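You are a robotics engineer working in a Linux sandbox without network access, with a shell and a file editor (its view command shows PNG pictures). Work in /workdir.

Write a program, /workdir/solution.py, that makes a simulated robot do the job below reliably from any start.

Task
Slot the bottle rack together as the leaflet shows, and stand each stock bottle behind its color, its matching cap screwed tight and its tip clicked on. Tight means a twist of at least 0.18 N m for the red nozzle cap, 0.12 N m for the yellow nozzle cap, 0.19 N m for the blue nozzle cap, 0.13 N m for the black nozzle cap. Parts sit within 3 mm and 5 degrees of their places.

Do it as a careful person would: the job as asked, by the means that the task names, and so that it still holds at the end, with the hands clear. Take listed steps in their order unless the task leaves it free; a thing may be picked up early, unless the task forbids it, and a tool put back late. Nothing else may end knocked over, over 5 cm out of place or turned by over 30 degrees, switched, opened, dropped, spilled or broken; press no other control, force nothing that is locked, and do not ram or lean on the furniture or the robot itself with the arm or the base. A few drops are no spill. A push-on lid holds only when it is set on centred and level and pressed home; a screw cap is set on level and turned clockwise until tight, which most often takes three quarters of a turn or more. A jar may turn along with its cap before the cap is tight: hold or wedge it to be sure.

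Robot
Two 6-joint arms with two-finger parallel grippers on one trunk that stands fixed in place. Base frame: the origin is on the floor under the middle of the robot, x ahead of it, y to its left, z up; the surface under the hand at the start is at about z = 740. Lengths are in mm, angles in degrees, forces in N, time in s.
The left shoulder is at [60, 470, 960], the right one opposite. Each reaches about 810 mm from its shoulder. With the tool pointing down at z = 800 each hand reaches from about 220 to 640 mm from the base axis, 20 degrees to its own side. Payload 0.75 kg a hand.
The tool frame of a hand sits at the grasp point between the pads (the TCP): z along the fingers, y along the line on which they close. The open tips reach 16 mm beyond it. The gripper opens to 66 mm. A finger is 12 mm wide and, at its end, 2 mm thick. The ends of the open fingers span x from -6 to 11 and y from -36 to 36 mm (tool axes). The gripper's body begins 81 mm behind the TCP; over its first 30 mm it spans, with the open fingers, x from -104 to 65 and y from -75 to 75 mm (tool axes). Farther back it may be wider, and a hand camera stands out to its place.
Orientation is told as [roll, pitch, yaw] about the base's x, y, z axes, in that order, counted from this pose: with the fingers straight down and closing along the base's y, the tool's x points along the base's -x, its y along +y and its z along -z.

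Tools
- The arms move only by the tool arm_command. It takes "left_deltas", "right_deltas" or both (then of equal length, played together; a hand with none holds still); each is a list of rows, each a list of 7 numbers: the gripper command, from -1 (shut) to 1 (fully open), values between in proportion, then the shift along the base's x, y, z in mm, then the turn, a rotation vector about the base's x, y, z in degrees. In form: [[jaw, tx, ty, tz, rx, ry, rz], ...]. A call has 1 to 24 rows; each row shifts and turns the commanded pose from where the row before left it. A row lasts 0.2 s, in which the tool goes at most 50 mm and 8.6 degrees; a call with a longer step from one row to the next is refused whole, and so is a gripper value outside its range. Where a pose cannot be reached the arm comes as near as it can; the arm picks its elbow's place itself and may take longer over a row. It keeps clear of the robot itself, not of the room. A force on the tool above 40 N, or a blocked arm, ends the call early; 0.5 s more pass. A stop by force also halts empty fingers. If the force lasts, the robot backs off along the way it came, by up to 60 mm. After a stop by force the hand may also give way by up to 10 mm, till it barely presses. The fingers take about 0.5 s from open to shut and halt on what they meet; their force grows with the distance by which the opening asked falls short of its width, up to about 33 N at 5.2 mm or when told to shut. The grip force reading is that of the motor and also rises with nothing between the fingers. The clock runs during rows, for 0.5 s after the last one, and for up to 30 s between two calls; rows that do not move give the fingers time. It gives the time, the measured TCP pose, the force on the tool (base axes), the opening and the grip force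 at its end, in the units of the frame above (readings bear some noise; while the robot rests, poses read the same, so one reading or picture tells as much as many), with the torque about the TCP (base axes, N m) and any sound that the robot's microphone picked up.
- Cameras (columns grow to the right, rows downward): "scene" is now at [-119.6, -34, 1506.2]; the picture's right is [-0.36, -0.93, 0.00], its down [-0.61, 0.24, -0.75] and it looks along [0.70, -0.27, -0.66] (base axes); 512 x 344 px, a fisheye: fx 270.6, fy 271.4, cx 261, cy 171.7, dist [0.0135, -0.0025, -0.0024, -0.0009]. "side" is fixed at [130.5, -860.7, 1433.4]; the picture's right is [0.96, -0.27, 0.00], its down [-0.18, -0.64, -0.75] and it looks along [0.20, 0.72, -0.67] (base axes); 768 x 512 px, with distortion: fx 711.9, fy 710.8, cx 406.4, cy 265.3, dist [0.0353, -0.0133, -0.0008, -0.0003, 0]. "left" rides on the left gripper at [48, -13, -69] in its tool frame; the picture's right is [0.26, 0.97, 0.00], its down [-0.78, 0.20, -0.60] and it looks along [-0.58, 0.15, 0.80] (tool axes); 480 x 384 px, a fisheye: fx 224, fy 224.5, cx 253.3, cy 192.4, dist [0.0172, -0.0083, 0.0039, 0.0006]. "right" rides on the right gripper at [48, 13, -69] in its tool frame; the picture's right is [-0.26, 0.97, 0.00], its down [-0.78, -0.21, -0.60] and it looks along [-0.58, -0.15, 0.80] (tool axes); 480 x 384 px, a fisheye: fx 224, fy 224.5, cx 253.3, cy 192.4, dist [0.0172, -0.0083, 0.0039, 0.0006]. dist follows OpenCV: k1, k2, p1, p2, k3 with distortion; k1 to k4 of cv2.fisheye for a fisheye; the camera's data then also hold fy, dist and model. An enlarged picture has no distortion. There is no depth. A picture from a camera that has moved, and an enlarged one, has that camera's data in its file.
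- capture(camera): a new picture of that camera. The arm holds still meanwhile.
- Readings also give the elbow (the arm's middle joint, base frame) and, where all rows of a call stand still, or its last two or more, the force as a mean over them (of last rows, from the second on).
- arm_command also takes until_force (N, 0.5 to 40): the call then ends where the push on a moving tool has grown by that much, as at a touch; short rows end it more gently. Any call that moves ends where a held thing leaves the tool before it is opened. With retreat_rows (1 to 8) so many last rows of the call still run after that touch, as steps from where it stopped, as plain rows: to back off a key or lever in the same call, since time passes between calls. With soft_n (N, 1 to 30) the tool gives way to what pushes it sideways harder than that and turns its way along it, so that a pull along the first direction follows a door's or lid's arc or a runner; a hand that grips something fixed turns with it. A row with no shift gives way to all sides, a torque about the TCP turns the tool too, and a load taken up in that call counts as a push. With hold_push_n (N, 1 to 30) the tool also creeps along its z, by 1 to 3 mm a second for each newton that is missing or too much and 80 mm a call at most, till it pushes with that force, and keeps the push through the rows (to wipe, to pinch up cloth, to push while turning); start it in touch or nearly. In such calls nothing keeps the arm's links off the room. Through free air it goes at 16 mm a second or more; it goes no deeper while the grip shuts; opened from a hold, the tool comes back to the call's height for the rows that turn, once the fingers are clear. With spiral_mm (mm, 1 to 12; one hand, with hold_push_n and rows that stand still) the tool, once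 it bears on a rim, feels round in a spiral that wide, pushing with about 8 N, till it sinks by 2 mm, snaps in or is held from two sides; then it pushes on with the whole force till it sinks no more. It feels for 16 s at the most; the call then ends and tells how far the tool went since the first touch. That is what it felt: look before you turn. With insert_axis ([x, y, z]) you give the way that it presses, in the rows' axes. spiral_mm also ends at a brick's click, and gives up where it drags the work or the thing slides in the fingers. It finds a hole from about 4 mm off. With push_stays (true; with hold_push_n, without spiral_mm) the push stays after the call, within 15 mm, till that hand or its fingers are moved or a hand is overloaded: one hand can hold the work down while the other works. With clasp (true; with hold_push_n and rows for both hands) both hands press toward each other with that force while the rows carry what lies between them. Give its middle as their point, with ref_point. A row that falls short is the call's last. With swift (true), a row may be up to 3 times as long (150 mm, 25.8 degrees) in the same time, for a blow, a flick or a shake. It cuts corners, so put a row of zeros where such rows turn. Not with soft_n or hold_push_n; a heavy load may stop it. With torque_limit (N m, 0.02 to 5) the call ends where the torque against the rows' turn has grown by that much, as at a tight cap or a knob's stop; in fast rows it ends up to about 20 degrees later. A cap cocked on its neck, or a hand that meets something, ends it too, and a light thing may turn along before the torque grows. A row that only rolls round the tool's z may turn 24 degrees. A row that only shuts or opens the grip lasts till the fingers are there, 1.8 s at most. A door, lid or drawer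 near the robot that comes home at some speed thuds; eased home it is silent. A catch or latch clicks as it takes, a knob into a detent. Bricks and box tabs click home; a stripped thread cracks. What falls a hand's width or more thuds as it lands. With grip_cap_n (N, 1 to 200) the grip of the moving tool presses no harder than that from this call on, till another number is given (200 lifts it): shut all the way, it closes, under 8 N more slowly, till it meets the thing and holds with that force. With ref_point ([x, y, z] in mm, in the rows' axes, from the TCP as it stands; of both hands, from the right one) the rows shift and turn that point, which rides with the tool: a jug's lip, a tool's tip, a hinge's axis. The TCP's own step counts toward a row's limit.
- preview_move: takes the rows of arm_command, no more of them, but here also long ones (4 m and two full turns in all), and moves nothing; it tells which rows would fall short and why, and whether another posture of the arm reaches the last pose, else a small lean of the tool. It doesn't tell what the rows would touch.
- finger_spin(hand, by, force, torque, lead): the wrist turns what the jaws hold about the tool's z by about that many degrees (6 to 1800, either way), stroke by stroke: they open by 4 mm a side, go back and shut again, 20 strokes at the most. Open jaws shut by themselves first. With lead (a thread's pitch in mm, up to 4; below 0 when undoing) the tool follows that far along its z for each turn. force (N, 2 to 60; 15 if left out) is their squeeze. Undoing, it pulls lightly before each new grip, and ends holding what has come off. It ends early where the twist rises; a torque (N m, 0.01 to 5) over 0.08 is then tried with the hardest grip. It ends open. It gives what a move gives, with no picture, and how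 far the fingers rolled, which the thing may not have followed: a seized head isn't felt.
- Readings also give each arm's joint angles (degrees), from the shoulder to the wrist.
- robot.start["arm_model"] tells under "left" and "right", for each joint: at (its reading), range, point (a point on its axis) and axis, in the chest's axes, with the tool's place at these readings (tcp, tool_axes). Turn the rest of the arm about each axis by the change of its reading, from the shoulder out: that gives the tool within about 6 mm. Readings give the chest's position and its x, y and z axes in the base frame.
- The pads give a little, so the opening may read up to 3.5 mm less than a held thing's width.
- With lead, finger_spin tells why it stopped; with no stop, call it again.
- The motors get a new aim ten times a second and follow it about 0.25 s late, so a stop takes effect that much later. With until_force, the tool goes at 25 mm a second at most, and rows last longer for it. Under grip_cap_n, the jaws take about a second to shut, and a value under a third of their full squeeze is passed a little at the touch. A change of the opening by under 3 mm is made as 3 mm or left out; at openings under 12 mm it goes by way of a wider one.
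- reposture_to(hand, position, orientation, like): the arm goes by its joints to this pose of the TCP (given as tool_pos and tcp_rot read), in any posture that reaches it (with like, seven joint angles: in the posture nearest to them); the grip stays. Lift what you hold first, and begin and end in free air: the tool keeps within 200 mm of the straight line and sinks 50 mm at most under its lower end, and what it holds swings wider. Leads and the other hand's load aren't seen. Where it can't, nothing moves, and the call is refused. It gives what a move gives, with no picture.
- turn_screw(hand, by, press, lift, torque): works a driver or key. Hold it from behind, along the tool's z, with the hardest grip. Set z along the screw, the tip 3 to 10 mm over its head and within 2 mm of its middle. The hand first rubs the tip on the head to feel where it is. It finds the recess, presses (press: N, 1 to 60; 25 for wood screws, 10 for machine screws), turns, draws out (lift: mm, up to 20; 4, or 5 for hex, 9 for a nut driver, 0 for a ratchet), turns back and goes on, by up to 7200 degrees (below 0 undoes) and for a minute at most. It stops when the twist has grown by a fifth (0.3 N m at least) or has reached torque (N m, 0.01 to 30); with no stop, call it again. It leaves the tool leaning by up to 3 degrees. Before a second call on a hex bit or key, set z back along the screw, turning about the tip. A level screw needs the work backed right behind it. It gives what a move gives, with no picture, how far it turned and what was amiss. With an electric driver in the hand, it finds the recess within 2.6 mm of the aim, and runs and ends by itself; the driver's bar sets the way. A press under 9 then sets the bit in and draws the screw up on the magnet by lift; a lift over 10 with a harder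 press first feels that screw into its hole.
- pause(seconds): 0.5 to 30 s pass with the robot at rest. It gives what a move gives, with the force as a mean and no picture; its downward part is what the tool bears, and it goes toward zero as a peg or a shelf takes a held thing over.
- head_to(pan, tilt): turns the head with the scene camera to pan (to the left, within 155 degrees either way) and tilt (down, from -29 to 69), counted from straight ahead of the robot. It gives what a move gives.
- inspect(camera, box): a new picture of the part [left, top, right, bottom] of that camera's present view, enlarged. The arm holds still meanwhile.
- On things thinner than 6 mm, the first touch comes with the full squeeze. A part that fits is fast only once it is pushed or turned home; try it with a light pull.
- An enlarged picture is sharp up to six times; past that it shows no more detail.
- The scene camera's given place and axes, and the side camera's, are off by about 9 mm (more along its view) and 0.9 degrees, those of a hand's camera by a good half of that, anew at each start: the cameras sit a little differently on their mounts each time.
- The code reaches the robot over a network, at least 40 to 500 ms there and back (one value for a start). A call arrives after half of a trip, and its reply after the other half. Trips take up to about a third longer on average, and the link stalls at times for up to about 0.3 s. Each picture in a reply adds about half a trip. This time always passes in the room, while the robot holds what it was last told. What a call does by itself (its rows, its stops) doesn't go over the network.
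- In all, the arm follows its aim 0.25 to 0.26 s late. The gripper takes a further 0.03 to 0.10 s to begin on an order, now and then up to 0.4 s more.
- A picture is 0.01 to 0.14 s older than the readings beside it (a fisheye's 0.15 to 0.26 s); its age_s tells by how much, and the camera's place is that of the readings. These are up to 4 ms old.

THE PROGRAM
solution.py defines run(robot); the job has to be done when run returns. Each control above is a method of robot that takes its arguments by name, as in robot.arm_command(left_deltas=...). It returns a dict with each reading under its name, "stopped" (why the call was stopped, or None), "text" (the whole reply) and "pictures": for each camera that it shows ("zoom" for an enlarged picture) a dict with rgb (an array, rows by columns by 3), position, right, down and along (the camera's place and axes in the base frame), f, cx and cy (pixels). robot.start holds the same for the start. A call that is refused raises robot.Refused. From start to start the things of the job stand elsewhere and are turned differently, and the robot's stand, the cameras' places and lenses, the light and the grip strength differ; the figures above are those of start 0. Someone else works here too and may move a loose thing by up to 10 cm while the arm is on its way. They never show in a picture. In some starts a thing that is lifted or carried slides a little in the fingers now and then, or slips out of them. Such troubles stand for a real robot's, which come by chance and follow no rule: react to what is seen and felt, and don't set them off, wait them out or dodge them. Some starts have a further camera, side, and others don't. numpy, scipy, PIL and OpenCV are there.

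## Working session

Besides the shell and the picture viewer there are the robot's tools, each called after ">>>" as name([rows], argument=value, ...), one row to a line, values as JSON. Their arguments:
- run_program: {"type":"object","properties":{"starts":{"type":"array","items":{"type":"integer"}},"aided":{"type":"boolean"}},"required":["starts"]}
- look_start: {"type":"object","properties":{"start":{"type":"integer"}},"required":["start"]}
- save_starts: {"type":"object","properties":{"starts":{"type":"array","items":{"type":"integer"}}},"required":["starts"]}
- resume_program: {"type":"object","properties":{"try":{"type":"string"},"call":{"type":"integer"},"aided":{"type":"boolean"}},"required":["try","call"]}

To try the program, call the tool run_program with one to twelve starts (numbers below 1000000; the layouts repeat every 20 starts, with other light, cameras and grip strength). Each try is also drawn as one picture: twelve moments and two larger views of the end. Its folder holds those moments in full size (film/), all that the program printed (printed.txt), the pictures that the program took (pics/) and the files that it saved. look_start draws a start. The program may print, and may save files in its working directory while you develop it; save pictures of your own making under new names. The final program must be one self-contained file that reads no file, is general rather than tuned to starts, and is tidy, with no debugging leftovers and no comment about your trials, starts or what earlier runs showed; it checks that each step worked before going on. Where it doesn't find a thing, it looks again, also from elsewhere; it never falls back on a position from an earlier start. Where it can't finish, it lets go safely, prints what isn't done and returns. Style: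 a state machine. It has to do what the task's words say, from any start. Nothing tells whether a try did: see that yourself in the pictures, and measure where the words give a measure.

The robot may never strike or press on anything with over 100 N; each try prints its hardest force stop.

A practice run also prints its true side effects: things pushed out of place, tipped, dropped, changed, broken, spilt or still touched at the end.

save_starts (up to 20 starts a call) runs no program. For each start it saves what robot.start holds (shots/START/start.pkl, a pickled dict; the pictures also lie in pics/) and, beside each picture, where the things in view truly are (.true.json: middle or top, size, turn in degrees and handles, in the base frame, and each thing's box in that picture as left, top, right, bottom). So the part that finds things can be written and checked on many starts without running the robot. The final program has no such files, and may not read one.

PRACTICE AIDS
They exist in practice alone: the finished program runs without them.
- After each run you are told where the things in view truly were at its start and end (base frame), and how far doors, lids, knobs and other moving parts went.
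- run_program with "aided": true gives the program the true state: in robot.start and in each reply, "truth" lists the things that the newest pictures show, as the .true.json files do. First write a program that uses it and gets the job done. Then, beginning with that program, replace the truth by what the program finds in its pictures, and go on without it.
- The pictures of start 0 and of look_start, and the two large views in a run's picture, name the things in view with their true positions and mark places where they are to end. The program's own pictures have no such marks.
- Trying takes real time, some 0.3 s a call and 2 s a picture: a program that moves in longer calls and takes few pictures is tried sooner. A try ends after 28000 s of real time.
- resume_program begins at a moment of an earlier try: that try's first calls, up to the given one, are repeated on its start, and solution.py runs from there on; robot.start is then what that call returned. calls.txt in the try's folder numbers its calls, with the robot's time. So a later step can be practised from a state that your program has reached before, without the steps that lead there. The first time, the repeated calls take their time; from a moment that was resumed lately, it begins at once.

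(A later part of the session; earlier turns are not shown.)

```bash
cd /workdir && cat src/d_arm.py
```

```text
# ---------------------------------------------------------------- arms

FULL_OPENING = 66.0
ROW_MM, ROW_DEG, ROLL_DEG, ROWS = 49.0, 8.5, 20.0, 24
GIVE = vec(0.0, 0.19, 0.23, 0.0, 0.9, 0.0)
# What the readings may be off by: six joint offsets, shift and tilt of the shoulder, the camera's seat.
ARM_DOUBT = vec(0.8, 0.7, 0.6, 2.5, 1.5, 2.5, 3, 3, 4, 0.5, 0.5, 4, 4, 4.5, 0.4, 0.4, 0.4)


def jaw_for(opening):
    return float(np.clip(2 * opening / FULL_OPENING - 1, -1, 1))


class Trouble(Exception):
    """A step did not work out; the state machine decides what to do next."""


class Lost(Trouble):
    """A thing is not where it was thought to be."""

    def __init__(self, thing, how="is not where it was"):
        super().__init__(f"the {thing.name} {how}")
        self.thing = thing


class Awkward(Trouble):
    """The thing in the hand has to be put down and taken anew."""


class Link:
    """The robot's controls, with the newest readings and the sounds heard."""

    def __init__(self, robot):
        self.robot, self.reading, self.sounds = robot, robot.start, []

    def call(self, control, **arguments):
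        try:
            reply = getattr(self.robot, control)(**arguments)
        except self.robot.Refused as refusal:
            raise Trouble(f"{control} was refused: {refusal}")
        if "left_tool_pos" in reply:
            self.reading = reply
        self.sounds.append(str(reply.get("heard") or ""))
        heard(self, control, reply)  # dev
        return reply

    def heard(self, *words):
        return any(word in sound for sound in self.sounds for word in words)


class Arm:
    """One arm. Poses are true ones: the readings corrected by `error`, which the cameras calibrate."""

    def __init__(self, link, name):
        start = link.robot.start
        self.link, self.name = link, name
        self.chain = Chain(start["arm_model"][name], vec(*start["chest position"]))
        self.mount = inv(read_pose(start, name)) @ View(start["pictures"][name]).T
        self.cast = colour_cast(start["pictures"][name])
        self.error, self.doubt = np.zeros(len(ARM_DOUBT)), ARM_DOUBT
        self.jaw, self.width = 1.0, 0.0
        self.held = self.source = self.grip = self.first_grip = None
        self.drift, self.way = np.zeros(6), np.zeros(6)
        self.aim, self.goal = self.lead(self.q), self.q

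    @property
    def q(self):
        joints = read_joints(self.link.reading, self.name)
        exact = self.chain.solve(read_pose(self.link.reading, self.name), joints)
        return exact if exact is not None and np.abs(exact - joints).max() < 2 else joints

    def read(self, what):
        return self.link.reading[f"{self.name}_{what}"]

    def footing(self, error):
        return nudged(np.eye(4), np.r_[error[6:11], 0], self.chain.shoulder)

    def tool(self, q=None, error=None):
        error = self.error if error is None else error
        return self.footing(error) @ self.chain.forward((self.q if q is None else q) + error[:6])

    def eye(self, error=None):
        """The camera in the tool's frame."""
        return nudged(self.mount, (self.error if error is None else error)[11:], self.mount[:3, 3])

    def camera(self, view, error=None):
        return self.tool(error=error) @ self.eye(error)

    def solve(self, T, near=None):
        q = self.chain.solve(inv(self.footing(self.error)) @ T, near)
        return None if q is None else q - self.error[:6]

    def lead(self, q, way=0.0):
        """The aim that brings the soft joints, moving that way, to the angles q against their sag and friction."""
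        elbow, wrist, _ = self.chain.frames(q)
        reach, fore = (np.linalg.norm((wrist - joint)[:2]) / 1000 for joint in (self.chain.shoulder, elbow))
        return q + self.drift + vec(0, -2.45 * reach, -2.27 * fore, 0, 0, 0) + way * vec(0.2, 1.56 * reach, 0.41, 0.08, 0.1, 0.27)

    def strain(self, q, slack=0.0):
        """A cost that grows toward the joints' limits, a stretched elbow and a straight wrist."""
        if q is None:
            return math.inf
        bend = q[2] - self.chain.crook
        if min(bend - 16, 160 - q[2], 66 - q[1], 135 - abs(q[3]), abs(q[4]) - 14, q[4] + 100, 120 - q[4], 165 - abs(q[5])) < -slack:
            return math.inf
        return (0.5 * (max(0, 42 - bend) + max(0, q[2] - 140) + max(0, 35 - abs(q[4])) + max(0, q[4] - 108))
                + 0.08 * abs(q[3]) + 0.02 * abs(q[5]))

    def rows(self, aims):
        rows = []
        for first, last in zip([self.aim] + aims, aims):
            only_rolls = np.abs(last - first)[:5].max() < 1e-6
            n = int(np.abs(last - first).max() / (ROLL_DEG if only_rolls else ROW_DEG)) + 1
            while True:
                poses = [self.chain.forward(first + (last - first) * k / n) for k in range(n + 1)]
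                steps = np.array([deviation(b, a) for a, b in zip(poses, poses[1:])])
                if only_rolls or (np.linalg.norm(steps.reshape(-1, 2, 3), axis=2) < (ROW_MM, ROW_DEG)).all():
                    break
                n += 1
            rows += [[float(self.jaw), *step] for step in steps.tolist()]
        return rows

    def send(self, aims, **options):
        """Plays the joint aims."""
        rows = self.rows(aims)
        calls = math.ceil(len(rows) / ROWS)
        for k in range(calls):
            part = rows[k * len(rows) // calls:(k + 1) * len(rows) // calls]
            stopped = self.link.call("arm_command", **{self.name + "_deltas": part}, **options)["stopped"]
            if stopped:
                self.aim, self.goal, self.way = self.q, self.q, np.zeros(6)
                raise Trouble(f"the {self.name} arm was stopped: {stopped}")
        self.aim = aims[-1]

    def follow(self, path, touching=False, **options):
        """Goes through the joint angles of the path, leading each joint by its sag and friction."""
        aims, aim, last, way = [], self.aim, self.goal if touching else self.q, self.way
        for q in path:
            moves = np.abs(q - last) > 0.03
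            way = np.where(moves, np.sign(q - last), way)
            aim = np.where(moves, self.lead(q, way), aim)
            last = np.where(moves, q, last)
            aims.append(aim)
        before = self.q
        old = self.aim  # dev
        self.send(aims, **options)
        moved(self, before, old, aims, path, way, touching)  # dev
        self.way, self.goal = way, last
        if not touching:
            driven = np.abs(last - before) > 0.03
            self.drift = self.drift + 0.25 * driven * np.clip(last - self.q, -1, 1)

    def line(self, start, end, near, pace=40.0):
        """Joint angles along a straight line, in steps of at most `pace`; None where the arm can't."""
        swing = rotvec(end[:3, :3] @ start[:3, :3].T)
        ahead = [unit(T[:3, 1] * (1, 1, 0) + 1e-9) for T in (start, end)]
        short = wrap(heading(ahead[1]) - heading(ahead[0])) if np.linalg.norm(swing) > 30 else 0.0
        for about_z in (short, short - math.copysign(360, short)):
            tilt = rotvec(rot_z(-about_z) @ end[:3, :3] @ start[:3, :3].T)
            shift = end[:3, 3] - start[:3, 3]
            n = int(max(np.linalg.norm(shift) / pace, (abs(about_z) + np.linalg.norm(tilt)) / 8.0)) + 1
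            path, q = [], near
            for share in np.arange(1, n + 1) / n:
                T = pose(start[:3, 3] + shift * share, rot_z(about_z * share) @ turn(tilt * share) @ start[:3, :3])
                before, q = q, self.solve(T, q)
                if q is None or np.abs(q - before).max() > 40 or abs(q[5]) > 173:
                    break
                path.append(q)
            else:
                return path
        return None

    def route(self, poses, pace=40.0, near=None):
        near = self.q if near is None else near
        path, start = [], self.tool(near)
        for end in poses:
            leg = self.line(start, end, near, pace)
            if leg is None:
                return None
            path, start, near = path + leg, end, leg[-1]
        return path

    def move(self, *poses, pace=40.0, touching=False, **options):
        """Straight lines through the poses; in touch with something, from the last goal on."""
        path = self.route(poses, pace, self.goal if touching else None)
        if path is None:
            raise Trouble(f"the {self.name} arm can't get to {poses[-1][:3, 3].round()}")
        self.follow(path + path[-1:], touching, **options)

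    def bearing(self, q, force):
        """The aim with which the tool, held up at q, bears straight down with that force."""
        torque = np.degrees(self.chain.jacobian(q)[2]) * -force / 1000
        way = np.where(np.abs(GIVE * torque) > 0.1, np.sign(torque), self.way)
        return self.lead(q, way) + GIVE * torque

    def relax(self):
        """Stops pressing on whatever the tool touches."""
        self.send([self.lead(self.q)] * 2)
        self.goal, self.way = self.q, np.zeros(6)

    def settle(self, T, within=0.5, point=(0, 0, 0), tries=6):
        """Corrects until `point` of the tool is that near its place, seen from above. Returns the miss."""
        lags = 0
        for attempt in range(tries + 1):
            now = self.tool()
            miss = apply(T, point) - apply(now, point)
            lags = lags + 1 if miss[2] < -3 else 0
            if lags == 4:
                raise Trouble(f"the {self.name} hand is held up by something")
            twist = rotvec(T[:3, :3] @ now[:3, :3].T)
            if attempt == tries or (np.hypot(*miss[:2]) < within and abs(miss[2]) < 1 + 2 * within
                                    and np.abs(twist).max() < 0.3 + within):
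                return miss
            J = self.chain.jacobian(self.q)
            J[:3] += np.radians(np.cross(J[3:].T, now[:3, :3] @ vec(*point))).T
            weight = vec(1, 1, 0.3, 0.6, 0.6, 1.0)
            stiff = vec(1.5, 2.0, 1.5, 0.3, 0.3, 0.3) * (np.linalg.norm(miss) < 2.5)
            A = np.vstack([J * weight[:, None], np.diag(stiff)])
            step = np.linalg.lstsq(A, np.r_[np.r_[miss, twist] * weight, np.zeros(6)], rcond=None)[0]
            self.follow([self.q + step])

    def set_opening(self, opening, **options):
        self.jaw = jaw_for(opening)
        self.send([self.aim], **options)

    def repost(self, T, like=None):
        """Goes to T by the joints, which also tells exactly where the arm aims."""
        self.drift = np.zeros(6)
        aim = self.lead(self.solve(T, like))
        target = self.chain.forward(aim)
        self.link.call("reposture_to", hand=self.name, position=target[:3, 3].tolist(),
                       orientation=pose_angles(target).tolist(), like=np.insert(aim, 2, 0.0).tolist())
        self.aim, self.goal, self.way = aim, self.q, np.zeros(6)

    @property
    def grips(self):
        """Whether the shut fingers are as far apart as what they should hold is wide."""
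        return -4 < self.read("opening") - self.width < 2

    @property
    def load(self):
        """The pose of the thing in the hand."""
        return self.tool() @ self.grip

    def suppose_slid(self, way):
        """Takes the thing in the hand to sit that much further along its own x."""
        self.grip, self.first_grip = (grip @ pose((way, 0, 0)) for grip in (self.grip, self.first_grip))

    def picture(self):
        return View(self.link.call("capture", camera=self.name)["pictures"][self.name], self.cast)

    def fingers(self):
        return Body(fingers_shape(round(max(self.read("opening"), 0.5)), 1.0), self.tool(), rides=True)


class Head:
    """The scene camera."""

    def __init__(self, link):
        self.link, self.cast = link, colour_cast(link.robot.start["pictures"]["scene"])
        self.error, self.doubt = np.zeros(6), vec(6, 6, 10, 0.7, 0.7, 0.7)

    def camera(self, view, error=None):
        return view.T @ nudged(np.eye(4), self.error if error is None else error, np.zeros(3))

    def panorama(self, low, high, tilt=52.0, focal=850.0, tile=(170, 114)):
        """Enlarged pictures of the table between two corners, joined into one view."""
        self.link.call("head_to", pan=5.0, tilt=tilt)
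        whole = View(self.link.call("capture", camera="scene")["pictures"]["scene"])
        corners = np.array([(x, y, z) for x in np.linspace(low[0], high[0], 5) for y in np.linspace(low[1], high[1], 5)
                            for z in (TABLE_TOP, TABLE_TOP + 120)])
        local = apply(inv(whole.T), corners)
        uv = np.clip(whole.project(local), 0, (whole.width, whole.height))
        flat = local[:, :2] / local[:, 2:] * focal
        origin, size = flat.min(0), np.ptp(flat, axis=0).astype(int)
        rays = np.dstack([*np.meshgrid(*[(origin[k] + np.arange(size[k])) / focal for k in (0, 1)]), np.ones(size[::-1])])
        rgb, depth = np.zeros((*size[::-1], 3), np.uint8), np.zeros(size[::-1], np.float32)
        counts = np.ceil(np.ptp(uv, axis=0) / (0.9 * np.array(tile))).astype(int)
        for cell in np.ndindex(*counts):
            middle = uv.min(0) + np.ptp(uv, axis=0) * (np.array(cell) + 0.5) / counts
            corner = np.clip(middle - np.array(tile) / 2, 0, vec(whole.width, whole.height) - tile).astype(int)
            part = self.link.call("inspect", camera="scene", box=[*corner.tolist(), *(corner + tile).tolist()])
            part = View(part["pictures"]["zoom"])
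            at = part.project(rays @ (whole.T[:3, :3].T @ part.T[:3, :3])).astype(np.float32)
            inside = np.minimum(at, (part.width - 1, part.height - 1) - at).min(-1)
            tones, usual = cv2.remap(part.rgb, at[..., 0], at[..., 1], cv2.INTER_CUBIC), whole.sample(whole.tones, whole.project(rays[::4, ::4]))
            fair = (inside[::4, ::4] > 0) & (np.maximum(usual.max(-1), tones[::4, ::4].max(-1)) < 240) & (usual.min(-1) > 40)
            gain = np.median(usual[fair].sum(-1) / (tones[::4, ::4][fair].sum(-1) + 1)) if fair.sum() > 100 else 1.0
            rgb[inside > depth] = np.minimum(tones[inside > depth] * gain, 255)
            depth = np.maximum(depth, inside)
        right, down, along = whole.T[:3, :3].T
        return View({"rgb": rgb, "position": whole.T[:3, 3], "right": right, "down": down, "along": along,
                     "f": focal, "cx": -origin[0], "cy": -origin[1]}, self.cast)
```

```bash
cd /workdir && cat src/e_world.py src/f_scene.py
```

```text
# ---------------------------------------------------------------- what stands where

TABLE_TOP, MAT_TOP = 740.0, 748.0
TABLE_MIDDLE = vec(380, 0, TABLE_TOP)
PLANAR = [0, 1, 5]
CAMERA_SLACK = np.diag(vec(0.5, 0.5, 0.5, 0.15, 0.15, 0.15) ** 2)


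def levelled(T, before):
    """The pose T with the height and tilt that the thing had before."""
    change = T[:3, :3] @ before[:3, :3].T
    return pose((T[0, 3], T[1, 3], before[2, 3]), rot_z(heading(change[:, 0])) @ before[:3, :3])


def covariance(spread, R=np.eye(3), lever=np.zeros(3)):
    """The covariance, in the base axes, of a pose that shifts along and turns about the axes R,
    which meet `lever` away from it."""
    axes = block_diag(R, R)
    axes[:3, 3:] = np.radians(np.cross(R.T, lever)).T
    return axes @ np.diag(np.square(spread)) @ axes.T


class Thing:
    """A part of the job. It rests by itself at `own`, or sits on a host at `seat`. `shunned` is
    a line along which the fingers failed to close on it, `peg` the foot of a peg that it lies beside."""

    def __init__(self, kind, colour, shape):
        self.kind, self.colour, self.shape = kind, colour, shape
        self.name = f"{colour} {kind}" if colour else kind
        self.round = isinstance(shape, Turned)
        self.own = self.resting = self.host = self.seat = self.last_seen = self.shunned = self.peg = None
        self.riders, self.decoys, self.fast = [], [], False

    @property
    def T(self):
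        return self.own if self.host is None else self.host.T @ self.seat

    @property
    def middle(self):
        return apply(self.T, self.shape.middle)

    @property
    def stands(self):
        return self.T[2, 2] > 0.9

    @property
    def known(self):
        return self.host.known if self.host else self.own is not None

    @property
    def lineage(self):
        """What carries it, from the table up, and itself."""
        return (self.host.lineage if self.host else []) + [self]

    def put(self, T):
        if self.host is None:
            self.own = T
        else:
            self.seat = inv(self.host.T) @ T

    def rest(self, T):
        self.forget()
        self.own = self.resting = T

    def mount(self, host, seat):
        self.forget()
        self.host, self.seat = host, seat
        host.riders.append(self)

    def fasten(self, seat):
        """Takes it to sit on that seat for good; a bottle keeps its play in the cell."""
        self.fast, self.resting = True, seat
        self.calm()

    def calm(self):
        """Drops what a picture cannot have told: a thing that rests is level, and one that is fast is on its seat."""
        if self.host is None:
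            self.own = levelled(self.own, self.resting)
        elif self.fast:
            self.seat = levelled(self.seat, self.resting) if self.kind == "bottle" else self.resting

    def forget(self):
        if self.known:
            self.last_seen = self.middle
        if self.host is not None:
            self.host.riders.remove(self)
        self.own = self.host = self.shunned = self.peg = None
        self.fast = False

    def lookalikes(self):
        """Poses that are easily taken for the present one."""
        if self.host is None and (self.kind == "divider" or self.round and not self.stands):
            return [nudged(self.T, vec(0, 0, 0, 0, 0, 180), self.middle)]
        return []

    def parts(self, without=()):
        """Its shape and those of all that it carries."""
        return [(self.shape, np.eye(4))] + [(shape, rider.seat @ place) for rider in self.riders if rider not in without
                                            for shape, place in rider.parts(without)]

    def rests(self):
        """The ways in which it can rest on a level top, with its middle over the origin; standing first."""
        ways = [np.eye(3)] + ([rot_y(90)] if self.round else [] if self.kind == "base" else [rot_x(90), rot_x(-90)])
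        return [pose(np.r_[-(R @ self.shape.middle)[:2], -round((self.shape.points @ R[2]).min() - 0.2) if k else 0], R)
                for k, R in enumerate(ways)]


class Table:
    """A map of the bare table top and of the leaflet behind the work, made from a view from the head."""

    CELL, LOW, HIGH = 3.0, vec(150, -600), vec(820, 780)

    def __init__(self, view, camera, things):
        xs, ys = (np.arange(self.LOW[k], self.HIGH[k], self.CELL) for k in (0, 1))
        grid = np.dstack([*np.meshgrid(xs, ys, indexing="ij"), np.full((len(xs), len(ys)), TABLE_TOP)])
        uv = view.project(apply(inv(camera), grid))
        looks = view.sample(cv2.GaussianBlur(view.features, (0, 0), 1.2), uv)
        base = next(thing for thing in things if thing.kind == "base")
        covered = view.sample(hidden_by(view, camera, [Body(base.shape, base.T)], 4).astype(np.float32), uv)[..., 0]
        reach = base.shape.gap(apply(inv(base.T), grid.reshape(-1, 3))).reshape(uv.shape[:2])
        under = ((cv2.dilate(covered, np.ones((5, 5))) > 0) & (reach < 60)) | (reach < 18)
        miss = looks - np.median(looks[~under & (reach < 70)], axis=0)
        change = cv2.morphologyEx(looks, cv2.MORPH_GRADIENT, np.ones((3, 3))).max(-1)
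        even = change < max(0.075, 2.5 * np.median(change[~under & (reach < 70)]))
        bare = even & (np.hypot(miss[..., 0], miss[..., 1]) < 0.09) & (miss[..., 2] > -0.55) & view.shows(uv)
        bare = cv2.morphologyEx((bare | under).astype(np.uint8), cv2.MORPH_OPEN, np.ones((7, 7)))
        _, labels = cv2.connectedComponents(bare, connectivity=4)
        bare = (labels == np.bincount(labels[reach < 10]).argmax()).astype(np.uint8)
        self.bare = cv2.dilate(cv2.morphologyEx(bare, cv2.MORPH_CLOSE, np.ones((9, 9))), np.ones((3, 3))) > 0
        self.space = self.CELL * (cv2.distanceTransform(np.pad(self.bare, 1).astype(np.uint8), cv2.DIST_L2, 5)[1:-1, 1:-1] - 0.5)
        last = median_filter(xs[-1 - self.bare[::-1].argmax(0)] * self.bare.any(0), 9)
        foot = np.flatnonzero((last > base.T[0, 3] + 30) & (np.abs(np.roll(last, 6) - np.roll(last, -6)) < 24))
        self.far = np.full(len(ys), self.HIGH[0])
        if len(foot):
            nearest = foot[np.abs(ys[:, None] - ys[foot]).argmin(1)]
            self.far = np.where(np.abs(ys - ys[nearest]) < 150, last[nearest], self.far)
        for thing in things:
            beside = np.abs(ys - thing.middle[1]) < 40
            self.far[beside] = np.maximum(self.far[beside], thing.middle[0] + 35)

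    def index(self, points):
        cell = np.rint((np.asarray(points)[..., :2] - self.LOW) / self.CELL).astype(int)
        return tuple(np.moveaxis(np.clip(cell, 0, np.array(self.bare.shape) - 1), -1, 0))

    def room(self, points):
        """How far the bare top reaches around the points."""
        return self.space[self.index(points)]

    def floor(self, points):
        return np.where(self.bare[self.index(points)], TABLE_TOP, MAT_TOP)

    def before_leaflet(self, points):
        far = self.far[self.index(points)[1]]
        return np.where(far < self.HIGH[0] - 20, far + 0.25 * (points[..., 2] - TABLE_TOP) - points[..., 0], 1e3)


def spots_around(centre, reach, thing):
    """A grid of places for a thing's middle; `reach` is a radius or half the sides of a box."""
    step = spot_stride(thing.shape)
    half = np.ones(2) * reach
    offsets = np.dstack(np.meshgrid(*[np.arange(-h, h + step, step) for h in half])).reshape(-1, 2)
    if np.isscalar(reach):
        offsets = offsets[np.linalg.norm(offsets, axis=1) <= reach]
    return np.asarray(centre[:2]) + offsets


def find(view, camera, thing, spots, others, rests=None, count=1, hidden=None):
    """The best poses for the thing on the spots, each with a verdict from 0 to 1."""
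    hidden = hidden_by(view, camera, others) if hidden is None else hidden
    found = []
    for rest in rests or thing.rests():
        for T in candidates(view, camera, thing.shape, rest, spots, hidden, 2 * count + 4):
            body = Body(thing.shape, T, vec(6, 6, 0.5, 0.3, 0.3, 8))
            refine([view], camera, [body] + others, None, (8, 5, 3, 2.5))
            points, materials, weights = stencil(thing.shape, body.T, camera[:3, 3])
            uv = view.project(apply(inv(camera), points))
            open_to_view = view.shows(uv, 0) & (view.sample(hidden.astype(np.float32), uv[None]).ravel() < 0.5)
            inside = open_to_view & (weights > 0)
            colour = view.odds_at(uv[open_to_view], materials[open_to_view]) @ weights[open_to_view] / max(weights[inside].sum(), 0.5)
            if body.seen >= 8:
                found.append((math.sqrt(max(colour, 0) * body.agreement * body.seen / (body.seen + 3)), levelled(body.T, T)))
    best = []
    for verdict, T in sorted(found, key=lambda item: -item[0]):
        if all(np.linalg.norm(apply(T, thing.shape.middle) - apply(U, thing.shape.middle)) > 25 for _, U in best):
            best.append((verdict, T))
    return best[:count]


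def in_sight(view, camera, T, shape, farthest=1500.0):
    local = apply(inv(camera) @ T, shape.middle)
    distance = np.linalg.norm(local)
    slack = 0.6 * shape.radius * view.focal[0] / max(distance, 1.0)
    return local[2] > -shape.radius and distance < farthest and bool(view.shows(view.project(local), -slack))


def matched(bodies):
    return sum(body.seen * (body.agreement - 0.4) for body in bodies if body.spread is not None)


class Survey:
    """A Kalman filter over the errors of arms and head and the places of the untouched things."""

    def __init__(self, eyes, things):
        self.blocks, spreads = {}, []
        for owner in eyes + things:
            spread = owner.doubt if owner in eyes else vec(30, 30, 6)
            self.blocks[owner] = np.arange(len(spread)) + sum(map(len, spreads))
            spreads.append(spread)
        self.P = np.diag(np.concatenate(spreads) ** 2)

    def correct(self, H, S, offset, posterior):
        gain = self.P @ H.T @ np.linalg.inv(S)
        step = gain @ offset
        self.P = self.P - gain @ (S - posterior) @ gain.T
        for owner, block in self.blocks.items():
            if isinstance(owner, Thing):
                owner.own = pose(owner.own[:3, 3] + (*step[block][:2], 0), rot_z(step[block][2]) @ owner.own[:3, :3])
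            else:
                owner.error = owner.error + step[block]

    def seat_camera(self, arm, view):
        """Finds how the camera sits on the hand, from the outline of the open fingers."""
        block, expected = self.blocks[arm][11:], arm.eye()
        H = np.eye(len(self.P))[block]
        S = H @ self.P @ H.T + 1e-3 * np.eye(6)
        fingers = Body(fingers_shape(round(arm.read("opening"), 1)), np.eye(4), np.full(6, 0.01))
        step, _ = search(view, expected, patches(view, expected, [fingers], [0]), expected[:3, 3], S, rounds=6)
        camera = inv(nudged(np.eye(4), step, expected[:3, 3])) @ expected
        camera, posterior = refine([view], camera, [fingers], S, (6, 3, 2), [expected, np.eye(4)], noise=1.5)
        if fingers.agreement < 0.5:
            return False
        self.correct(H, S, deviation(camera, expected), posterior[:6, :6])
        return True

    def absorb(self, eye, view, things, farthest=1500.0):
        """Takes in one picture. Returns the things that it confirmed."""
        expected = eye.camera(view)
        around = [thing for thing in things if in_sight(view, expected, thing.T, thing.shape)]
        marks = [thing for thing in around if thing in self.blocks and in_sight(view, expected, thing.T, thing.shape, farthest)]
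        lever = np.stack([deviation(eye.camera(view, eye.error + 0.01 * e), expected) / 0.01 for e in np.eye(len(eye.error))], 1)
        starts = [expected]
        while marks:
            H = np.zeros((6 * len(marks) + 6, len(self.P)))
            H[:6, self.blocks[eye]] = lever
            for slot, thing in enumerate(marks, 1):
                H[6 * slot + np.array(PLANAR), self.blocks[thing]] = 1
            S = H @ self.P @ H.T + block_diag(CAMERA_SLACK, *[covariance(footing_spread(0.3, 0.2))] * len(marks))

            def scene(camera):
                bodies = [Body(thing.shape, thing.T, np.ones(6) if thing in marks else None) for thing in marks + [t for t in around if t not in marks]]
                if isinstance(eye, Arm):
                    bodies.append(eye.fingers())
                    bodies[-1].T = camera @ inv(expected) @ bodies[-1].T
                return bodies

            if len(starts) == 1:
                spread = S[:6, :6] + np.diag([S[6, 6], S[7, 7], 1, 0, 0, 0]).clip(0, 150)
                step, _ = search(view, expected, patches(view, expected, scene(expected), range(len(marks))), expected[:3, 3], spread, rounds=7)
                starts.append(inv(nudged(np.eye(4), step, expected[:3, 3])) @ expected)
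            fits = []
            for start in starts:
                bodies = scene(start)
                fits.append((bodies, *refine([view], start, bodies, S, (10, 6, 4, 2.5), [expected] + [t.T for t in marks], noise=2.0)))
            bodies, camera, posterior = max(fits, key=lambda fit: matched(fit[0]))
            good = [thing for thing, body in zip(marks, bodies) if body.seen >= 8 and body.agreement > 0.6]
            if len(good) == len(marks):
                offset = np.concatenate([deviation(camera, expected)] + [deviation(b.T, t.T) for t, b in zip(marks, bodies)])
                if offset @ np.linalg.solve(S, offset) > 60 + 8 * len(marks):
                    return []
                self.correct(H, S, offset, posterior)
                return marks
            marks, starts = good, [camera, expected]
        return []


def footing_spread(shift, twist):
    """How far a standing thing may be from where it is thought to be."""
    return vec(shift, shift, 0.5, 0.3, 0.3, twist)


HEAD_SPAN = (170, -560), (780, 760)
PLATFORM_FRONT, PLATFORM_TOP, SHOULDERS, SHOULDER_RADIUS = 172.0, 848.0, vec(60, 470), 70.0
GRIP_SPREAD, SLID_SPREAD = vec(1.0, 0.3, 1.0, 0.5, 1.5, 0.5), vec(4, 0.4, 5, 1, 10, 1)
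SEAT_SPREAD = {"divider": vec(0.5, 0.5, 3, 1.2, 1.2, 0.5), "rail": vec(0.5, 0.5, 3, 1, 1, 0.3), "bottle": vec(1.5, 1.5, 0.7, 0.7, 0.7, 0.1),
               "cap": vec(0.7, 0.7, 3, 3, 3, 0.1), "tip": vec(0.5, 0.5, 3, 3, 3, 0.1)}
FAST_SPREAD = vec(0.4, 0.4, 0.6, 0.7, 0.7, 0.1)
# Below what agreement a thing may have slid in the fingers; the rail is seen too edgewise to tell.
SLIDE_SUSPECTED = {"rail": 0.0, "tip": 1.1}
Fit = collections.namedtuple("Fit", "camera bodies free slid")


def convincing(body):
    return body.seen >= 12 and body.agreement > 0.5


def refuted(body):
    return body.seen >= 25 and body.agreement < 0.3


def sagged(grip, shape):
    """The grip after the thing has slid down a little and swung its weight toward the fingers' line."""
    return nudged(grip, vec(0, 0, 5, 0, -np.clip(apply(grip, shape.middle)[0] - PAD[0], -7, 7), 0), PAD)


class Scene:
    """The parts of the job and the table that they stand on."""

    def __init__(self):
        self.base, self.rail = Thing("base", None, BASE), Thing("rail", None, RAIL)
        self.dividers = [Thing("divider", None, DIVIDER) for _ in STATIONS]
        self.bottles, self.caps, self.tips = ({colour: Thing(kind, colour, shapes[colour]) for colour in COLORS}
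                                              for kind, shapes in (("bottle", BOTTLE), ("cap", CAP), ("tip", TIP)))
        self.things = [self.base, *self.dividers, self.rail, *self.bottles.values(), *self.caps.values(), *self.tips.values()]
        self.table = None

    @property
    def known(self):
        return [thing for thing in self.things if thing.known]

    def bodies(self, apart=()):
        """A body for each thing that can move by itself or is listed, with what it carries."""
        units = [thing for thing in self.known if thing.host is None or thing.kind == "bottle" or thing in apart]
        return {thing: Body(thing.parts(units), thing.T) for thing in units}

    def clearance(self, balls, without=()):
        """The least gap from the balls to the table, and that to everything else."""
        centres, radii = balls[:, :3], balls[:, 3]
        platform = box_gap((centres[:, ::2] - (PLATFORM_FRONT, PLATFORM_TOP))[None])
        shoulder = np.hypot(centres[:, 0] - SHOULDERS[0], np.abs(centres[:, 1]) - SHOULDERS[1]) - SHOULDER_RADIUS
        gap = (np.minimum.reduce([self.table.before_leaflet(centres), platform, shoulder]) - radii).min()
        for thing in self.known:
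            if thing not in without:
                near = np.linalg.norm(centres - thing.middle, axis=1) - radii < thing.shape.radius + min(gap, 40)
                if near.any():
                    gap = min(gap, (thing.shape.gap(apply(inv(thing.T), centres[near])) - radii[near]).min())
        return (centres[:, 2] - radii - self.table.floor(centres)).min(), gap

    def spot(self, view, camera, things, centres, reach, least, others=(), rests=slice(None)):
        """Looks in one view for things of one shape around the centres; those found come to rest there."""
        first = things[0]
        spots = spots_around(np.mean(centres, 0), np.ptp(centres, axis=0)[:2] / 2 + reach, first)
        if np.isscalar(reach):
            spots = spots[np.linalg.norm(spots[:, None] - np.array(centres)[:, :2], axis=2).min(1) < reach]
        spots = np.c_[spots, np.full(len(spots), TABLE_TOP if first.kind == "base" else MAT_TOP)]
        if self.table is not None and first.kind != "base":
            spots[:, 2] = self.table.floor(spots)
            spots = spots[self.table.before_leaflet(spots) > 0]
        for decoy in first.decoys:
            spots = spots[np.linalg.norm(spots[:, :2] - decoy[:2], axis=1) > 20]
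        found = find(view, camera, first, spots, [*self.bodies().values(), *others], first.rests()[rests], len(things))
        note("spot", first.name, [(round(v, 2), T[:3, 3].round().tolist(), round(T[2, 2])) for v, T in found])  # dev
        for thing, (verdict, T) in zip(things, found):
            if verdict > least - 0.15 * bool(thing.riders):
                turned = thing.riders and thing.resting[:3, 0] @ T[:3, 0] < 0
                thing.rest(T @ pose(R=rot_z(180)) if turned else T)
        return all(thing.known for thing in things)

    def look(self, arm, *targets, shift=2.5):
        """Measures the targets, what carries them and the thing in the hand, all as the hand sees them.
        Returns the fitted body of each."""
        view = arm.picture()
        expected, tool = arm.camera(view), arm.tool()
        chain = list(dict.fromkeys(thing for target in targets for thing in target.lineage))
        for thing in self.known:
            thing.calm()
        doubt = self.joint_doubt(chain, shift)

        def attempt(starts, wander=False, slide=False, sag=False):
            units = self.bodies(chain)
            free, joint = [units.pop(thing) for thing in chain], doubt
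            for body, T in zip(free, starts):
                body.T, body.spread = T, np.ones(6)
            groups = [(range(len(chain)), covariance(footing_spread(8, 4)))] if wander else []
            if arm.held:
                grip = sagged(arm.first_grip, arm.held.shape) if sag else arm.first_grip
                free.append(Body(arm.held.parts(), tool @ grip, np.ones(6), rides=True))
                lever = tool[:3, :3] @ (grip[:3, 3] - PAD)
                joint = block_diag(doubt, covariance(SLID_SPREAD if slide else GRIP_SPREAD * (1 + sag), tool[:3, :3], lever))
                groups += [([len(chain)], joint[-6:, -6:])] if slide else []
            bodies = free + [body for thing, body in units.items() if in_sight(view, expected, thing.T, thing.shape, 450)] + [arm.fingers()]
            for group, spread in groups:
                pivot = bodies[group[0]].T[:3, 3]
                step, _ = search(view, expected, patches(view, expected, bodies, group), pivot, spread)
                for k in group:
                    bodies[k].T = nudged(bodies[k].T, step, pivot)
            camera, _ = refine([view], expected, bodies, joint, (10, 6, 4, 2.5))
            return Fit(camera, bodies, free, slide or sag)

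        starts = [[thing.T for thing in chain]] + [[T] for thing in chain if len(chain) == 1 for T in thing.lookalikes()]
        best = max(map(attempt, starts), key=lambda fit: len(starts) > 1 and matched(fit.free) + 60 * snugness(view, fit.camera, fit.bodies, 0))
        fits = [best]  # dev
        if any(body.agreement < 0.7 for body in best.free[:len(chain)]):
            wider = [attempt(start, wander=True) for start in starts]
            fits += wider  # dev
            best = max([best] + wider, key=lambda fit: matched(fit.free) + 8 * (fit is best))
        if arm.held and best.free[-1].agreement < SLIDE_SUSPECTED.get(arm.held.kind, 0.9):
            start = [expected @ inv(best.camera) @ body.T for body in best.free[:len(chain)]]
            slid = max(attempt(start, slide=True), attempt(start, sag=True), key=lambda fit: matched(fit.free[-1:]))
            fits += [slid]  # dev
            gain, agreement = matched(slid.free[-1:]) - matched(best.free[-1:]), slid.free[-1].agreement
            if agreement > best.free[-1].agreement + 0.06 and gain > (0 if agreement > 0.8 else 5):
                best = slid
        seen(self, arm, view, best, expected, chain, fits)  # dev
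        found = dict(zip(chain + [arm.held], best.free))
        for thing in chain:
            if any(convincing(found[other]) for other in chain if thing in other.lineage):
                thing.put(expected @ inv(best.camera) @ found[thing].T)
        if arm.held and convincing(found[arm.held]):
            arm.grip = arm.eye() @ inv(best.camera) @ found[arm.held].T
            arm.first_grip = arm.grip if best.slid else arm.first_grip
        compare(self, arm, chain)  # dev
        return found

    @staticmethod
    def joint_doubt(chain, shift):
        """The covariance of the camera and of things that move along with what carries them."""
        spreads = [covariance(footing_spread(shift, shift / 2) if thing.host is None else
                              FAST_SPREAD if thing.fast and thing.kind != "bottle" else SEAT_SPREAD[thing.kind]) for thing in chain]
        links = np.eye(6 * len(chain))
        for (i, thing), (j, host) in itertools.product(enumerate(chain), repeat=2):
            if host in thing.lineage[:-1]:
                links[6 * i:6 * i + 6, 6 * j:6 * j + 6] = np.eye(6)
                links[6 * i:6 * i + 3, 6 * j + 3:6 * j + 6] = np.radians(np.cross(np.eye(3), thing.T[:3, 3] - host.T[:3, 3])).T
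        return block_diag(2 * CAMERA_SLACK, links @ block_diag(*spreads) @ links.T) if chain else 2 * CAMERA_SLACK

    def confirm(self, arm, target, shift=2.5):
        """Measures the target, or at least what carries it; raises Lost where the picture tells otherwise."""
        found = self.look(arm, target, shift=shift)
        for thing in target.lineage:
            above = [found[other] for other in target.lineage if thing in other.lineage]
            if not any(map(convincing, above)) and (thing.host is None or refuted(found[thing])):
                raise Lost(thing)
```

```bash
cd /workdir && cat src/g_plan.py
```

```text
# ---------------------------------------------------------------- planning

PAD = vec(FINGER_MIDDLE, 0, 8)
# How far above its place a thing is first brought.
ENTRY = {"base": 12.0, "divider": 75.0, "rail": 75.0, "bottle": 68.0, "cap": 30.0, "tip": 32.0}
# Where round things are held: height, how far from the fingers' ends, width there, and a cost.
WAISTS = {"bottle": [(74, 11, 46.8, 0), (100, 5.5, 26.0, 5)], "cap": [(7.5, 5, 32.4, 0)], "tip": [(12, 6, 12.5, 0)]}
AROUND, APART, CRUISE = 18.0, 12.0, 900.0
# A bottle is lifted by its cap and held from the side; the hand on the cap sweeps drums (radius, from what height).
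LIFT, SIDE_GRIP, STAND_OFF = 45.0, 52.0, 75.0
ALOFT = [vec(x, y, 892) for x in (310, 350) for y in (20, 70, 120)]
TURNING_HAND = np.array([(34, 0), (55, 40), (69, 80), (80, 89), (116, 98)], float)
LOOSE_CAP, TIGHT_CAP, TIP_SEAT = BOTTLE_HEIGHT - 7.0, BOTTLE_HEIGHT - 12.0, 18.5
Grip = collections.namedtuple("Grip", "cost T width")
Side = collections.namedtuple("Side", "cost place tool posture")
Plan = collections.namedtuple("Plan", "cost arm grip width spin goal")


def hand_balls(T, opening):
    """The hand's balls at the tool pose T, the more generous the farther from the fingers' ends."""
    beads = hand_beads(round(opening))
    return np.c_[apply(T, beads[:, :3]), beads[:, 3] + 0.05 * (FINGER_END - beads[:, 2])]


def load_balls(T, shape):
    points = apply(T, shape.points[::max(1, len(shape.points) // 150)])
    return np.c_[points, np.zeros(len(points))]


def peg_gap(peg, T, width):
    """How near the fingers come to the peg while they close to that width at the tool pose T."""
    balls = np.vstack([hand_balls(T, width + more) for more in np.linspace(0, AROUND, 5)])
    beside, above = np.linalg.norm(balls[:, :2] - peg[:2], axis=1), balls[:, 2] - peg[2]
    return (box_gap(np.c_[beside - PEG_RADIUS, above - PEG_HEIGHT][None]) - balls[:, 3]).min()


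def pinch(point, R, depth):
    """The pose, in the tool's frame, of a thing whose `point` lies between the pads, `depth` from their ends."""
    return inv(pose(point, R) @ pose((-FINGER_MIDDLE, 0, depth - FINGER_END)))


def grips(thing, stays_lying):
    """The ways to hold a thing; there are more if it is only to be laid elsewhere."""
    if thing.round:
        leans = (0, 15, 25, 32, 40) if thing.stands else (55, 70, 90, 110, 125) if stays_lying else (0, 10, 20, 35, 45, 50, 55, 60, 70, 90)
        waists, endwise = WAISTS[thing.kind], []
        if thing.kind == "tip" and stays_lying:
            waists = waists + [(6, 6, 12.5, 1)]
            endwise = [Grip(10 + 0.12 * abs(lean) + abs(aside), pinch(thing.shape.middle + (0, aside, 0), tool_rotation(0, 90) @ rot_z(side) @ rot_y(lean), 5), TIP_HEIGHT)
                       for side in (90, -90) for lean in (0, -20, 20, -35, 35) for aside in (0, 2.5, -2.5)]
        return endwise + [Grip(cost + 0.12 * abs(lean) + 2 * (lean < 0), pinch((0, 0, height), tool_rotation(0, lean), depth), width)
                          for height, depth, width, cost in waists for lean in sorted({*leans, *(-lean for lean in leans)})]
    places = {"base": [(x, HALF_SPAN, RACK_TOP - 8, 0.06 * abs(x)) for x in (-85.5, -28.5, 28.5, 85.5)],
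              "divider": [(11, 0, DIVIDER_HEIGHT - 5, 0)],
              "rail": [(x, 0, RAIL_HEIGHT - 8, 0) for x in (-26, 26)]}[thing.kind]
    return [Grip(cost + 0.4 * abs(lean), pinch(point, tool_rotation(yaw, lean), 12), 6.0)
            for *point, cost in places for yaw in (0, 180) for lean in (0, -12, 12, -24, 24)]


def spins(thing, T):
    """The turns about its own axis after which a thing at T can be taken with level jaws."""
    if not thing.round:
        return [np.eye(4)]
    if T[2, 2] > 0.99:
        return [pose(R=rot_z(angle)) for angle in range(0, 360, 15)]
    return [pose(R=rot_z(heading(T[2, :2]) + angle)) for angle in (0, 180)]


def askew(thing):
    """Small turns that the closing jaws can make good on a thing that lies."""
    return [nudged(np.eye(4), np.r_[0, 0, 0, way * step], thing.shape.middle) for step in np.diag((25, 12, 15)) for way in (1, -1)]


def laid_out(x, y, yaw, local):
    """For arrays of places and headings, where the local points come to lie on the table."""
    flat = (x + 1j * y)[..., None] + np.exp(1j * np.radians(yaw))[..., None] * (np.array(local) @ (1, 1j))
    return np.stack([flat.real, flat.imag, np.full(flat.shape, TABLE_TOP)], -1)


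class Planner:
    """Chooses grasps, places and paths that the arms can manage without touching anything."""

    def __init__(self, scene, left, right):
        self.scene, self.left, self.right, self.arms = scene, left, right, (left, right)

    def awkwardness(self, arm, T, rise, opening, without=(), slack=0.0):
        """A cost for coming down by `rise` to the tool pose T; `slack` eats into the safety margins."""
        q = arm.solve(T)
        cost = arm.strain(q, slack)
        if cost < math.inf:
            cost = max(cost, arm.strain(arm.solve(shifted(T, UP * rise), q), slack) / 2)
        if cost < math.inf:
            floor, gap = self.scene.clearance(hand_balls(T, opening), without)
            cost = cost + 1.5 * max(0, 6 - gap) if min(floor, gap) > 0.3 - slack / 2 else math.inf
        return cost

    def off_the_floor(self, T, grip, opening):
        """The grip on a thing at T, moved up until the fingers' ends are clear of what it rests on."""
        tool = T @ inv(grip)
        ends = apply(tool, [(x, side * opening / 2, FINGER_END) for x in (-1, 9) for side in (1, -1)])
        return inv(shifted(tool, UP * max(0, self.scene.table.floor(T[:3, 3]) + 2 - ends[:, 2].min()))) @ T

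    def grasp(self, thing, goals, by=()):
        """The cheapest way for an arm to take the thing and bring it to one of the goals, or None.
        `by` are poses that the thing has to pass through."""
        best, stays_lying = None, not thing.stands and goals[0][2, 2] < 0.5
        turns = [(0, np.eye(4))] + [(15, T) for T in askew(thing) if stays_lying]
        ways = [(grip.cost + cost, grip.T, grip.width, T) for grip in grips(thing, stays_lying) for cost, T in turns]
        for (cost, nominal, width, slant), arm in itertools.product(sorted(ways, key=lambda way: way[0]), self.arms):
            if best is not None and cost > best.cost:
                break
            takes = []
            for spin in spins(thing, thing.T) @ slant:
                grip = self.off_the_floor(thing.T @ spin, nominal, width + AROUND)
                tool = thing.T @ spin @ inv(grip)
                room = math.inf if thing.peg is None else peg_gap(thing.peg, tool, width)
                barred = (room < 3 and not stays_lying) or (thing.shunned is not None and abs(tool[:3, 1] @ thing.shunned) > 0.8)
                takes.append((math.inf if barred else self.awkwardness(arm, tool, 45, width + AROUND) + max(0, 6 - room) ** 2, grip, spin))
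            taking, grip, spin = min(takes, key=lambda item: item[0])
            if taking < math.inf and arm.route([T @ inv(grip) for T in by], near=arm.solve(thing.T @ spin @ inv(grip))) is not None:
                placing, goal = self.placing(arm, thing, grip, width, goals)
                if cost + taking + placing < (best.cost if best else math.inf):
                    best = Plan(cost + taking + placing, arm, grip, width, spin, goal)
        return best

    def placing(self, arm, thing, grip, width, goals, slack=0.0):
        """The cost and pose of the handiest goal for a thing held with that grip."""
        choices = [goal @ spin for goal in goals for spin in spins(thing, goal)]
        return min(((self.awkwardness(arm, T @ inv(grip), ENTRY[thing.kind], width + APART, [thing], slack), T) for T in choices),
                   key=lambda item: item[0], default=(math.inf, None))

    def free_places(self, thing, rest):
        """Poses in which the thing could rest that way on bare table near the middle, with room for a hand around it."""
        table = self.scene.table
        yaws = [0] if thing.round and rest[2, 2] > 0.9 else np.arange(0, 360, 45)
        x, y, yaw = np.meshgrid(np.arange(270.0, 620, 15), np.arange(-420.0, 540, 15), yaws)
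        footprint = laid_out(x, y, yaw, load_balls(rest, thing.shape)[::6, :2])
        fits = (table.room(footprint).min(-1) > 6) & (table.before_leaflet(footprint).min(-1) > 70)
        rack = [other for other in self.scene.known if other.lineage[0] is self.scene.base]
        places = []
        for k in sorted(np.flatnonzero(fits), key=lambda k: math.dist((x.flat[k], y.flat[k]), TABLE_MIDDLE[:2])):
            T = pose((x.flat[k], y.flat[k], TABLE_TOP), rot_z(yaw.flat[k])) @ rest
            if all(np.linalg.norm(deviation(T, U)) > 44 for U in places):
                balls = load_balls(T, thing.shape)[::3]
                beside_rack = min(other.shape.gap(apply(inv(other.T), balls[:, :3])).min() for other in rack) if rack else 100
                if beside_rack > 70 and self.scene.clearance(balls, [thing])[1] > 35:
                    places.append(T)
            if len(places) == 10:
                break
        return places

    def stopovers(self, thing, rest, goal):
        """The free places from which the thing, resting that way, can be taken to the goal: the best, and all."""
        own, shunned, thing.shunned, found = thing.own, thing.shunned, None, []
        for thing.own in self.free_places(thing, rest):
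            plan = self.grasp(thing, [goal])
            found += [(plan.cost, thing.own)] if plan else []
        thing.own, thing.shunned = own, shunned
        return [T for cost, T in found if cost < min(cost for cost, _ in found) + 8], [T for _, T in found]

    def side_grip(self, bottle, place, bearing):
        """The handiest way for the right hand to hold the bottle, lifted to that place, from the side and under
        the left hand; or None. The tool's pose is told from the bottle's foot."""
        arm, options = self.right, []
        lifted = [thing for thing in self.scene.known if bottle in thing.lineage]
        for lean, aside in itertools.product((79, 83, 87), range(-16, 17, 4)):
            tool = pose(place) @ inv(pinch((0, 0, SIDE_GRIP), tool_rotation(bearing + aside, lean), 6))
            waiting = tool @ pose((0, 0, -STAND_OFF))
            balls = np.vstack([hand_balls(tool, 55), hand_balls(waiting, 55)])
            beside, above = np.linalg.norm(balls[:, :2] - place[:2], axis=1), balls[:, 2] - place[2] - TIGHT_CAP
            apart = (box_gap(np.dstack([beside - TURNING_HAND[:, :1], TURNING_HAND[:, 1:] - above])) - balls[:, 3]).min()
            gap = min(apart, *self.scene.clearance(balls, lifted))
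            for bend in (1, -1) if gap > -1 else ():
                like = bend * np.eye(6)[4]
                strain = max(arm.strain(arm.solve(U, like)) for U in (tool, waiting))
                cost = strain + 8 * (bend * arm.q[4] < 0) + 0.3 * abs(aside) + 2 * max(0, 12 - gap)
                if cost < math.inf:
                    options.append(Side(cost, place, shifted(tool, -place), arm.solve(waiting, like)))
        return min(options, key=lambda side: side.cost, default=None)

    def side_grip_aloft(self, bottle):
        """The same in free air over the table's middle, for a cell that the right hand can't get behind."""
        sides = [self.side_grip(bottle, place, heading(place - self.right.chain.shoulder)) for place in ALOFT]
        return min(filter(None, sides), key=lambda side: side.cost, default=None)

    def gap_at(self, arm, q):
        T = arm.tool(q)
        balls = hand_balls(T, max(arm.read("opening"), (arm.jaw + 1) * FULL_OPENING / 2))
        if arm.held:
            balls = np.vstack([balls, load_balls(T @ arm.grip, arm.held.shape)])
        theirs = hand_balls((self.left if arm is self.right else self.right).tool(), FULL_OPENING)
        apart = np.linalg.norm(balls[:, None, :3] - theirs[:, :3], axis=2) - balls[:, 3:] - theirs[:, 3]
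        return min(apart.min(), *self.scene.clearance(balls))

    def raised(self, arm, q, height):
        """Joint angles with the tool lifted to that height, drawn toward the shoulder if need be."""
        T = arm.tool(q)
        if T[2, 3] > height - 5:
            return q
        inward = unit((arm.chain.shoulder - T[:3, 3]) * (1, 1, 0))
        for pull in range(0, 200, 15):
            higher = arm.solve(shifted(T, UP * (height - T[2, 3]) + pull * inward), q)
            if arm.strain(higher) < math.inf:
                return higher
        return q - (0, math.degrees((height - T[2, 3]) / 500), 0, 0, 0, 0)

    def travel(self, arm, T, like=None):
        """Takes the tool to T by the joints, as high over the things as it has to."""
        start, end = arm.q, arm.solve(T, like)
        if end is None:
            raise Trouble(f"the {arm.name} arm can't reach {T[:3, 3].round()}")
        needed = min(22.0, self.gap_at(arm, start) - 1.5, self.gap_at(arm, end) - 1.5)
        low = min(arm.tool()[2, 3], T[2, 3])
        if not arm.held and np.linalg.norm((arm.tool() - T)[:2, 3]) > 120:
            low = max(low, CRUISE)
        ways = []
        for height in low + np.arange(0, 330, 30):
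            corners = [start, self.raised(arm, start, height), self.raised(arm, end, height), end]
            ways.append((min(self.least_gap(arm, a, b) for a, b in zip(corners, corners[1:])), corners))
            if ways[-1][0] > needed:
                break
        gap, corners = max(ways, key=lambda way: way[0])
        if gap < min(needed, 3):
            raise Trouble(f"the {arm.name} arm finds no free way to {T[:3, 3].round()}")
        arm.follow([q for before, q in zip(corners, corners[1:]) if np.abs(q - before).max() > 0.01 for _ in range(2)] or [end])
        if np.abs(arm.q - end).max() > 15:
            note("  astray", arm.q.round(), end.round())  # dev
            arm.repost(T, end)

    def least_gap(self, arm, first, last):
        length = np.abs((last - first) * (10, 10, 8, 4, 4, 2.5)).max()
        return min((self.gap_at(arm, first + (last - first) * way / length) for way in np.arange(20, length, 20)), default=math.inf)

    def vantage(self, arm, point, distance, spin=0.0, lean=0.0, toward=0.0):
        """A free tool pose from which the hand's camera looks down on the point, or None."""
        bearing = heading(point - arm.chain.shoulder)
        for further, reach in itertools.product((0, 40), (0, 15, -15, 30)):
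            R = rot_z(bearing) @ rot_y(-reach) @ rot_z(toward) @ rot_y(-lean) @ rot_z(spin - toward) @ DOWN
            T = pose(point - 30 * R[:, 0] - (distance + further) * R[:, 2], R)
            if arm.strain(arm.solve(T)) < 20 and min(self.scene.clearance(hand_balls(T, FULL_OPENING))) > 25:
                return T
        return None

    def rack_costs(self, x, y, yaw):
        """How badly the rack would stand at these places: the left arm has to reach straight down on all of it
        from the rail's side, the right one has to reach its cells from above and behind, and it needs bare table."""
        def beyond(reach, points, arm):
            return np.maximum(0, np.linalg.norm((points - arm.chain.shoulder)[..., :2], axis=-1) - reach)

        table, left, right = self.scene.table, self.left, self.right
        cells, wrists, waiting = (laid_out(x, y, yaw, [(at, behind) for at in CELLS.values()]) for behind in (0, 197, 197 + STAND_OFF))
        stations = laid_out(x, y, yaw, [(at, 0) for at in STATIONS])
        room = table.room(laid_out(x, y, yaw, list(itertools.product(np.linspace(-132, 132, 7), (-48, 0, 48))))).min(-1)
        ahead = np.minimum(table.before_leaflet(stations).min(-1), table.before_leaflet(wrists).min(-1))
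        outward = np.degrees(np.arctan2(y - left.chain.shoulder[1], x - left.chain.shoulder[0]))
        from_above = 0.3 * beyond(600, cells, right).max(-1) + 1.5 * np.minimum(beyond(700, cells, right), 30).max(-1)
        from_behind = 3.0 * beyond(535, wrists, right) + 1.5 * np.maximum(0, PLATFORM_FRONT + 10 - waiting[..., 0])
        return (from_above + np.minimum(from_behind, 30).sum(-1)
                + 1.0 * beyond(550, stations, left).max(-1) + 6.0 * beyond(550, cells, left).max(-1) + 0.4 * np.abs(wrap(yaw + 90 - outward))
                + 2.0 * np.maximum(0, 14 - room) + 1000 * (room < 1) + 1.0 * np.maximum(0, 95 - ahead))

    def rack_places(self):
        """Poses for the rack's base with their costs, best first."""
        x, y, yaw = np.meshgrid(np.arange(260.0, 640, 10), np.arange(-120.0, 320, 10), np.arange(0.0, 360, 7.5))
        costs = self.rack_costs(x, y, yaw)
        places = []
        for k in np.argsort(costs, axis=None)[:3000]:
            T = pose((x.flat[k], y.flat[k], TABLE_TOP), rot_z(yaw.flat[k]))
            if all(np.linalg.norm(deviation(T, U) * (1, 1, 1, 2, 2, 2)) > 28 for _, U in places):
                places.append((costs.flat[k], T))
            if len(places) == 16:
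                break
        return places

    def sweep(self, start, end):
        """Poses by which the base, lifted a little, gets from start to end clear of the other things; or None."""
        base = self.scene.base
        turning = wrap(heading(end[:3, 0]) - heading(start[:3, 0]))
        middle = (start[:3, 3] + end[:3, 3]) / 2
        riders = [thing for thing in self.scene.known if base in thing.lineage]
        for detour in [(0, 0)] + [(r * math.cos(a), r * math.sin(a)) for r in (30, 60) for a in np.arange(8) * math.pi / 4]:
            poses = [pose(start[:3, 3] * (1 - s) ** 2 + (middle + 2 * vec(*detour, 0)) * 2 * s * (1 - s) + end[:3, 3] * s ** 2 + UP * ENTRY["base"],
                          rot_z(turning * s) @ start[:3, :3]) for s in np.linspace(0, 1, 13)]
            gaps = [self.scene.clearance(load_balls(T, BASE), riders)[1] for T in poses]
            if min(gaps) > min(15, gaps[0] - 2, gaps[-1] - 2):
                return poses
        return None
```

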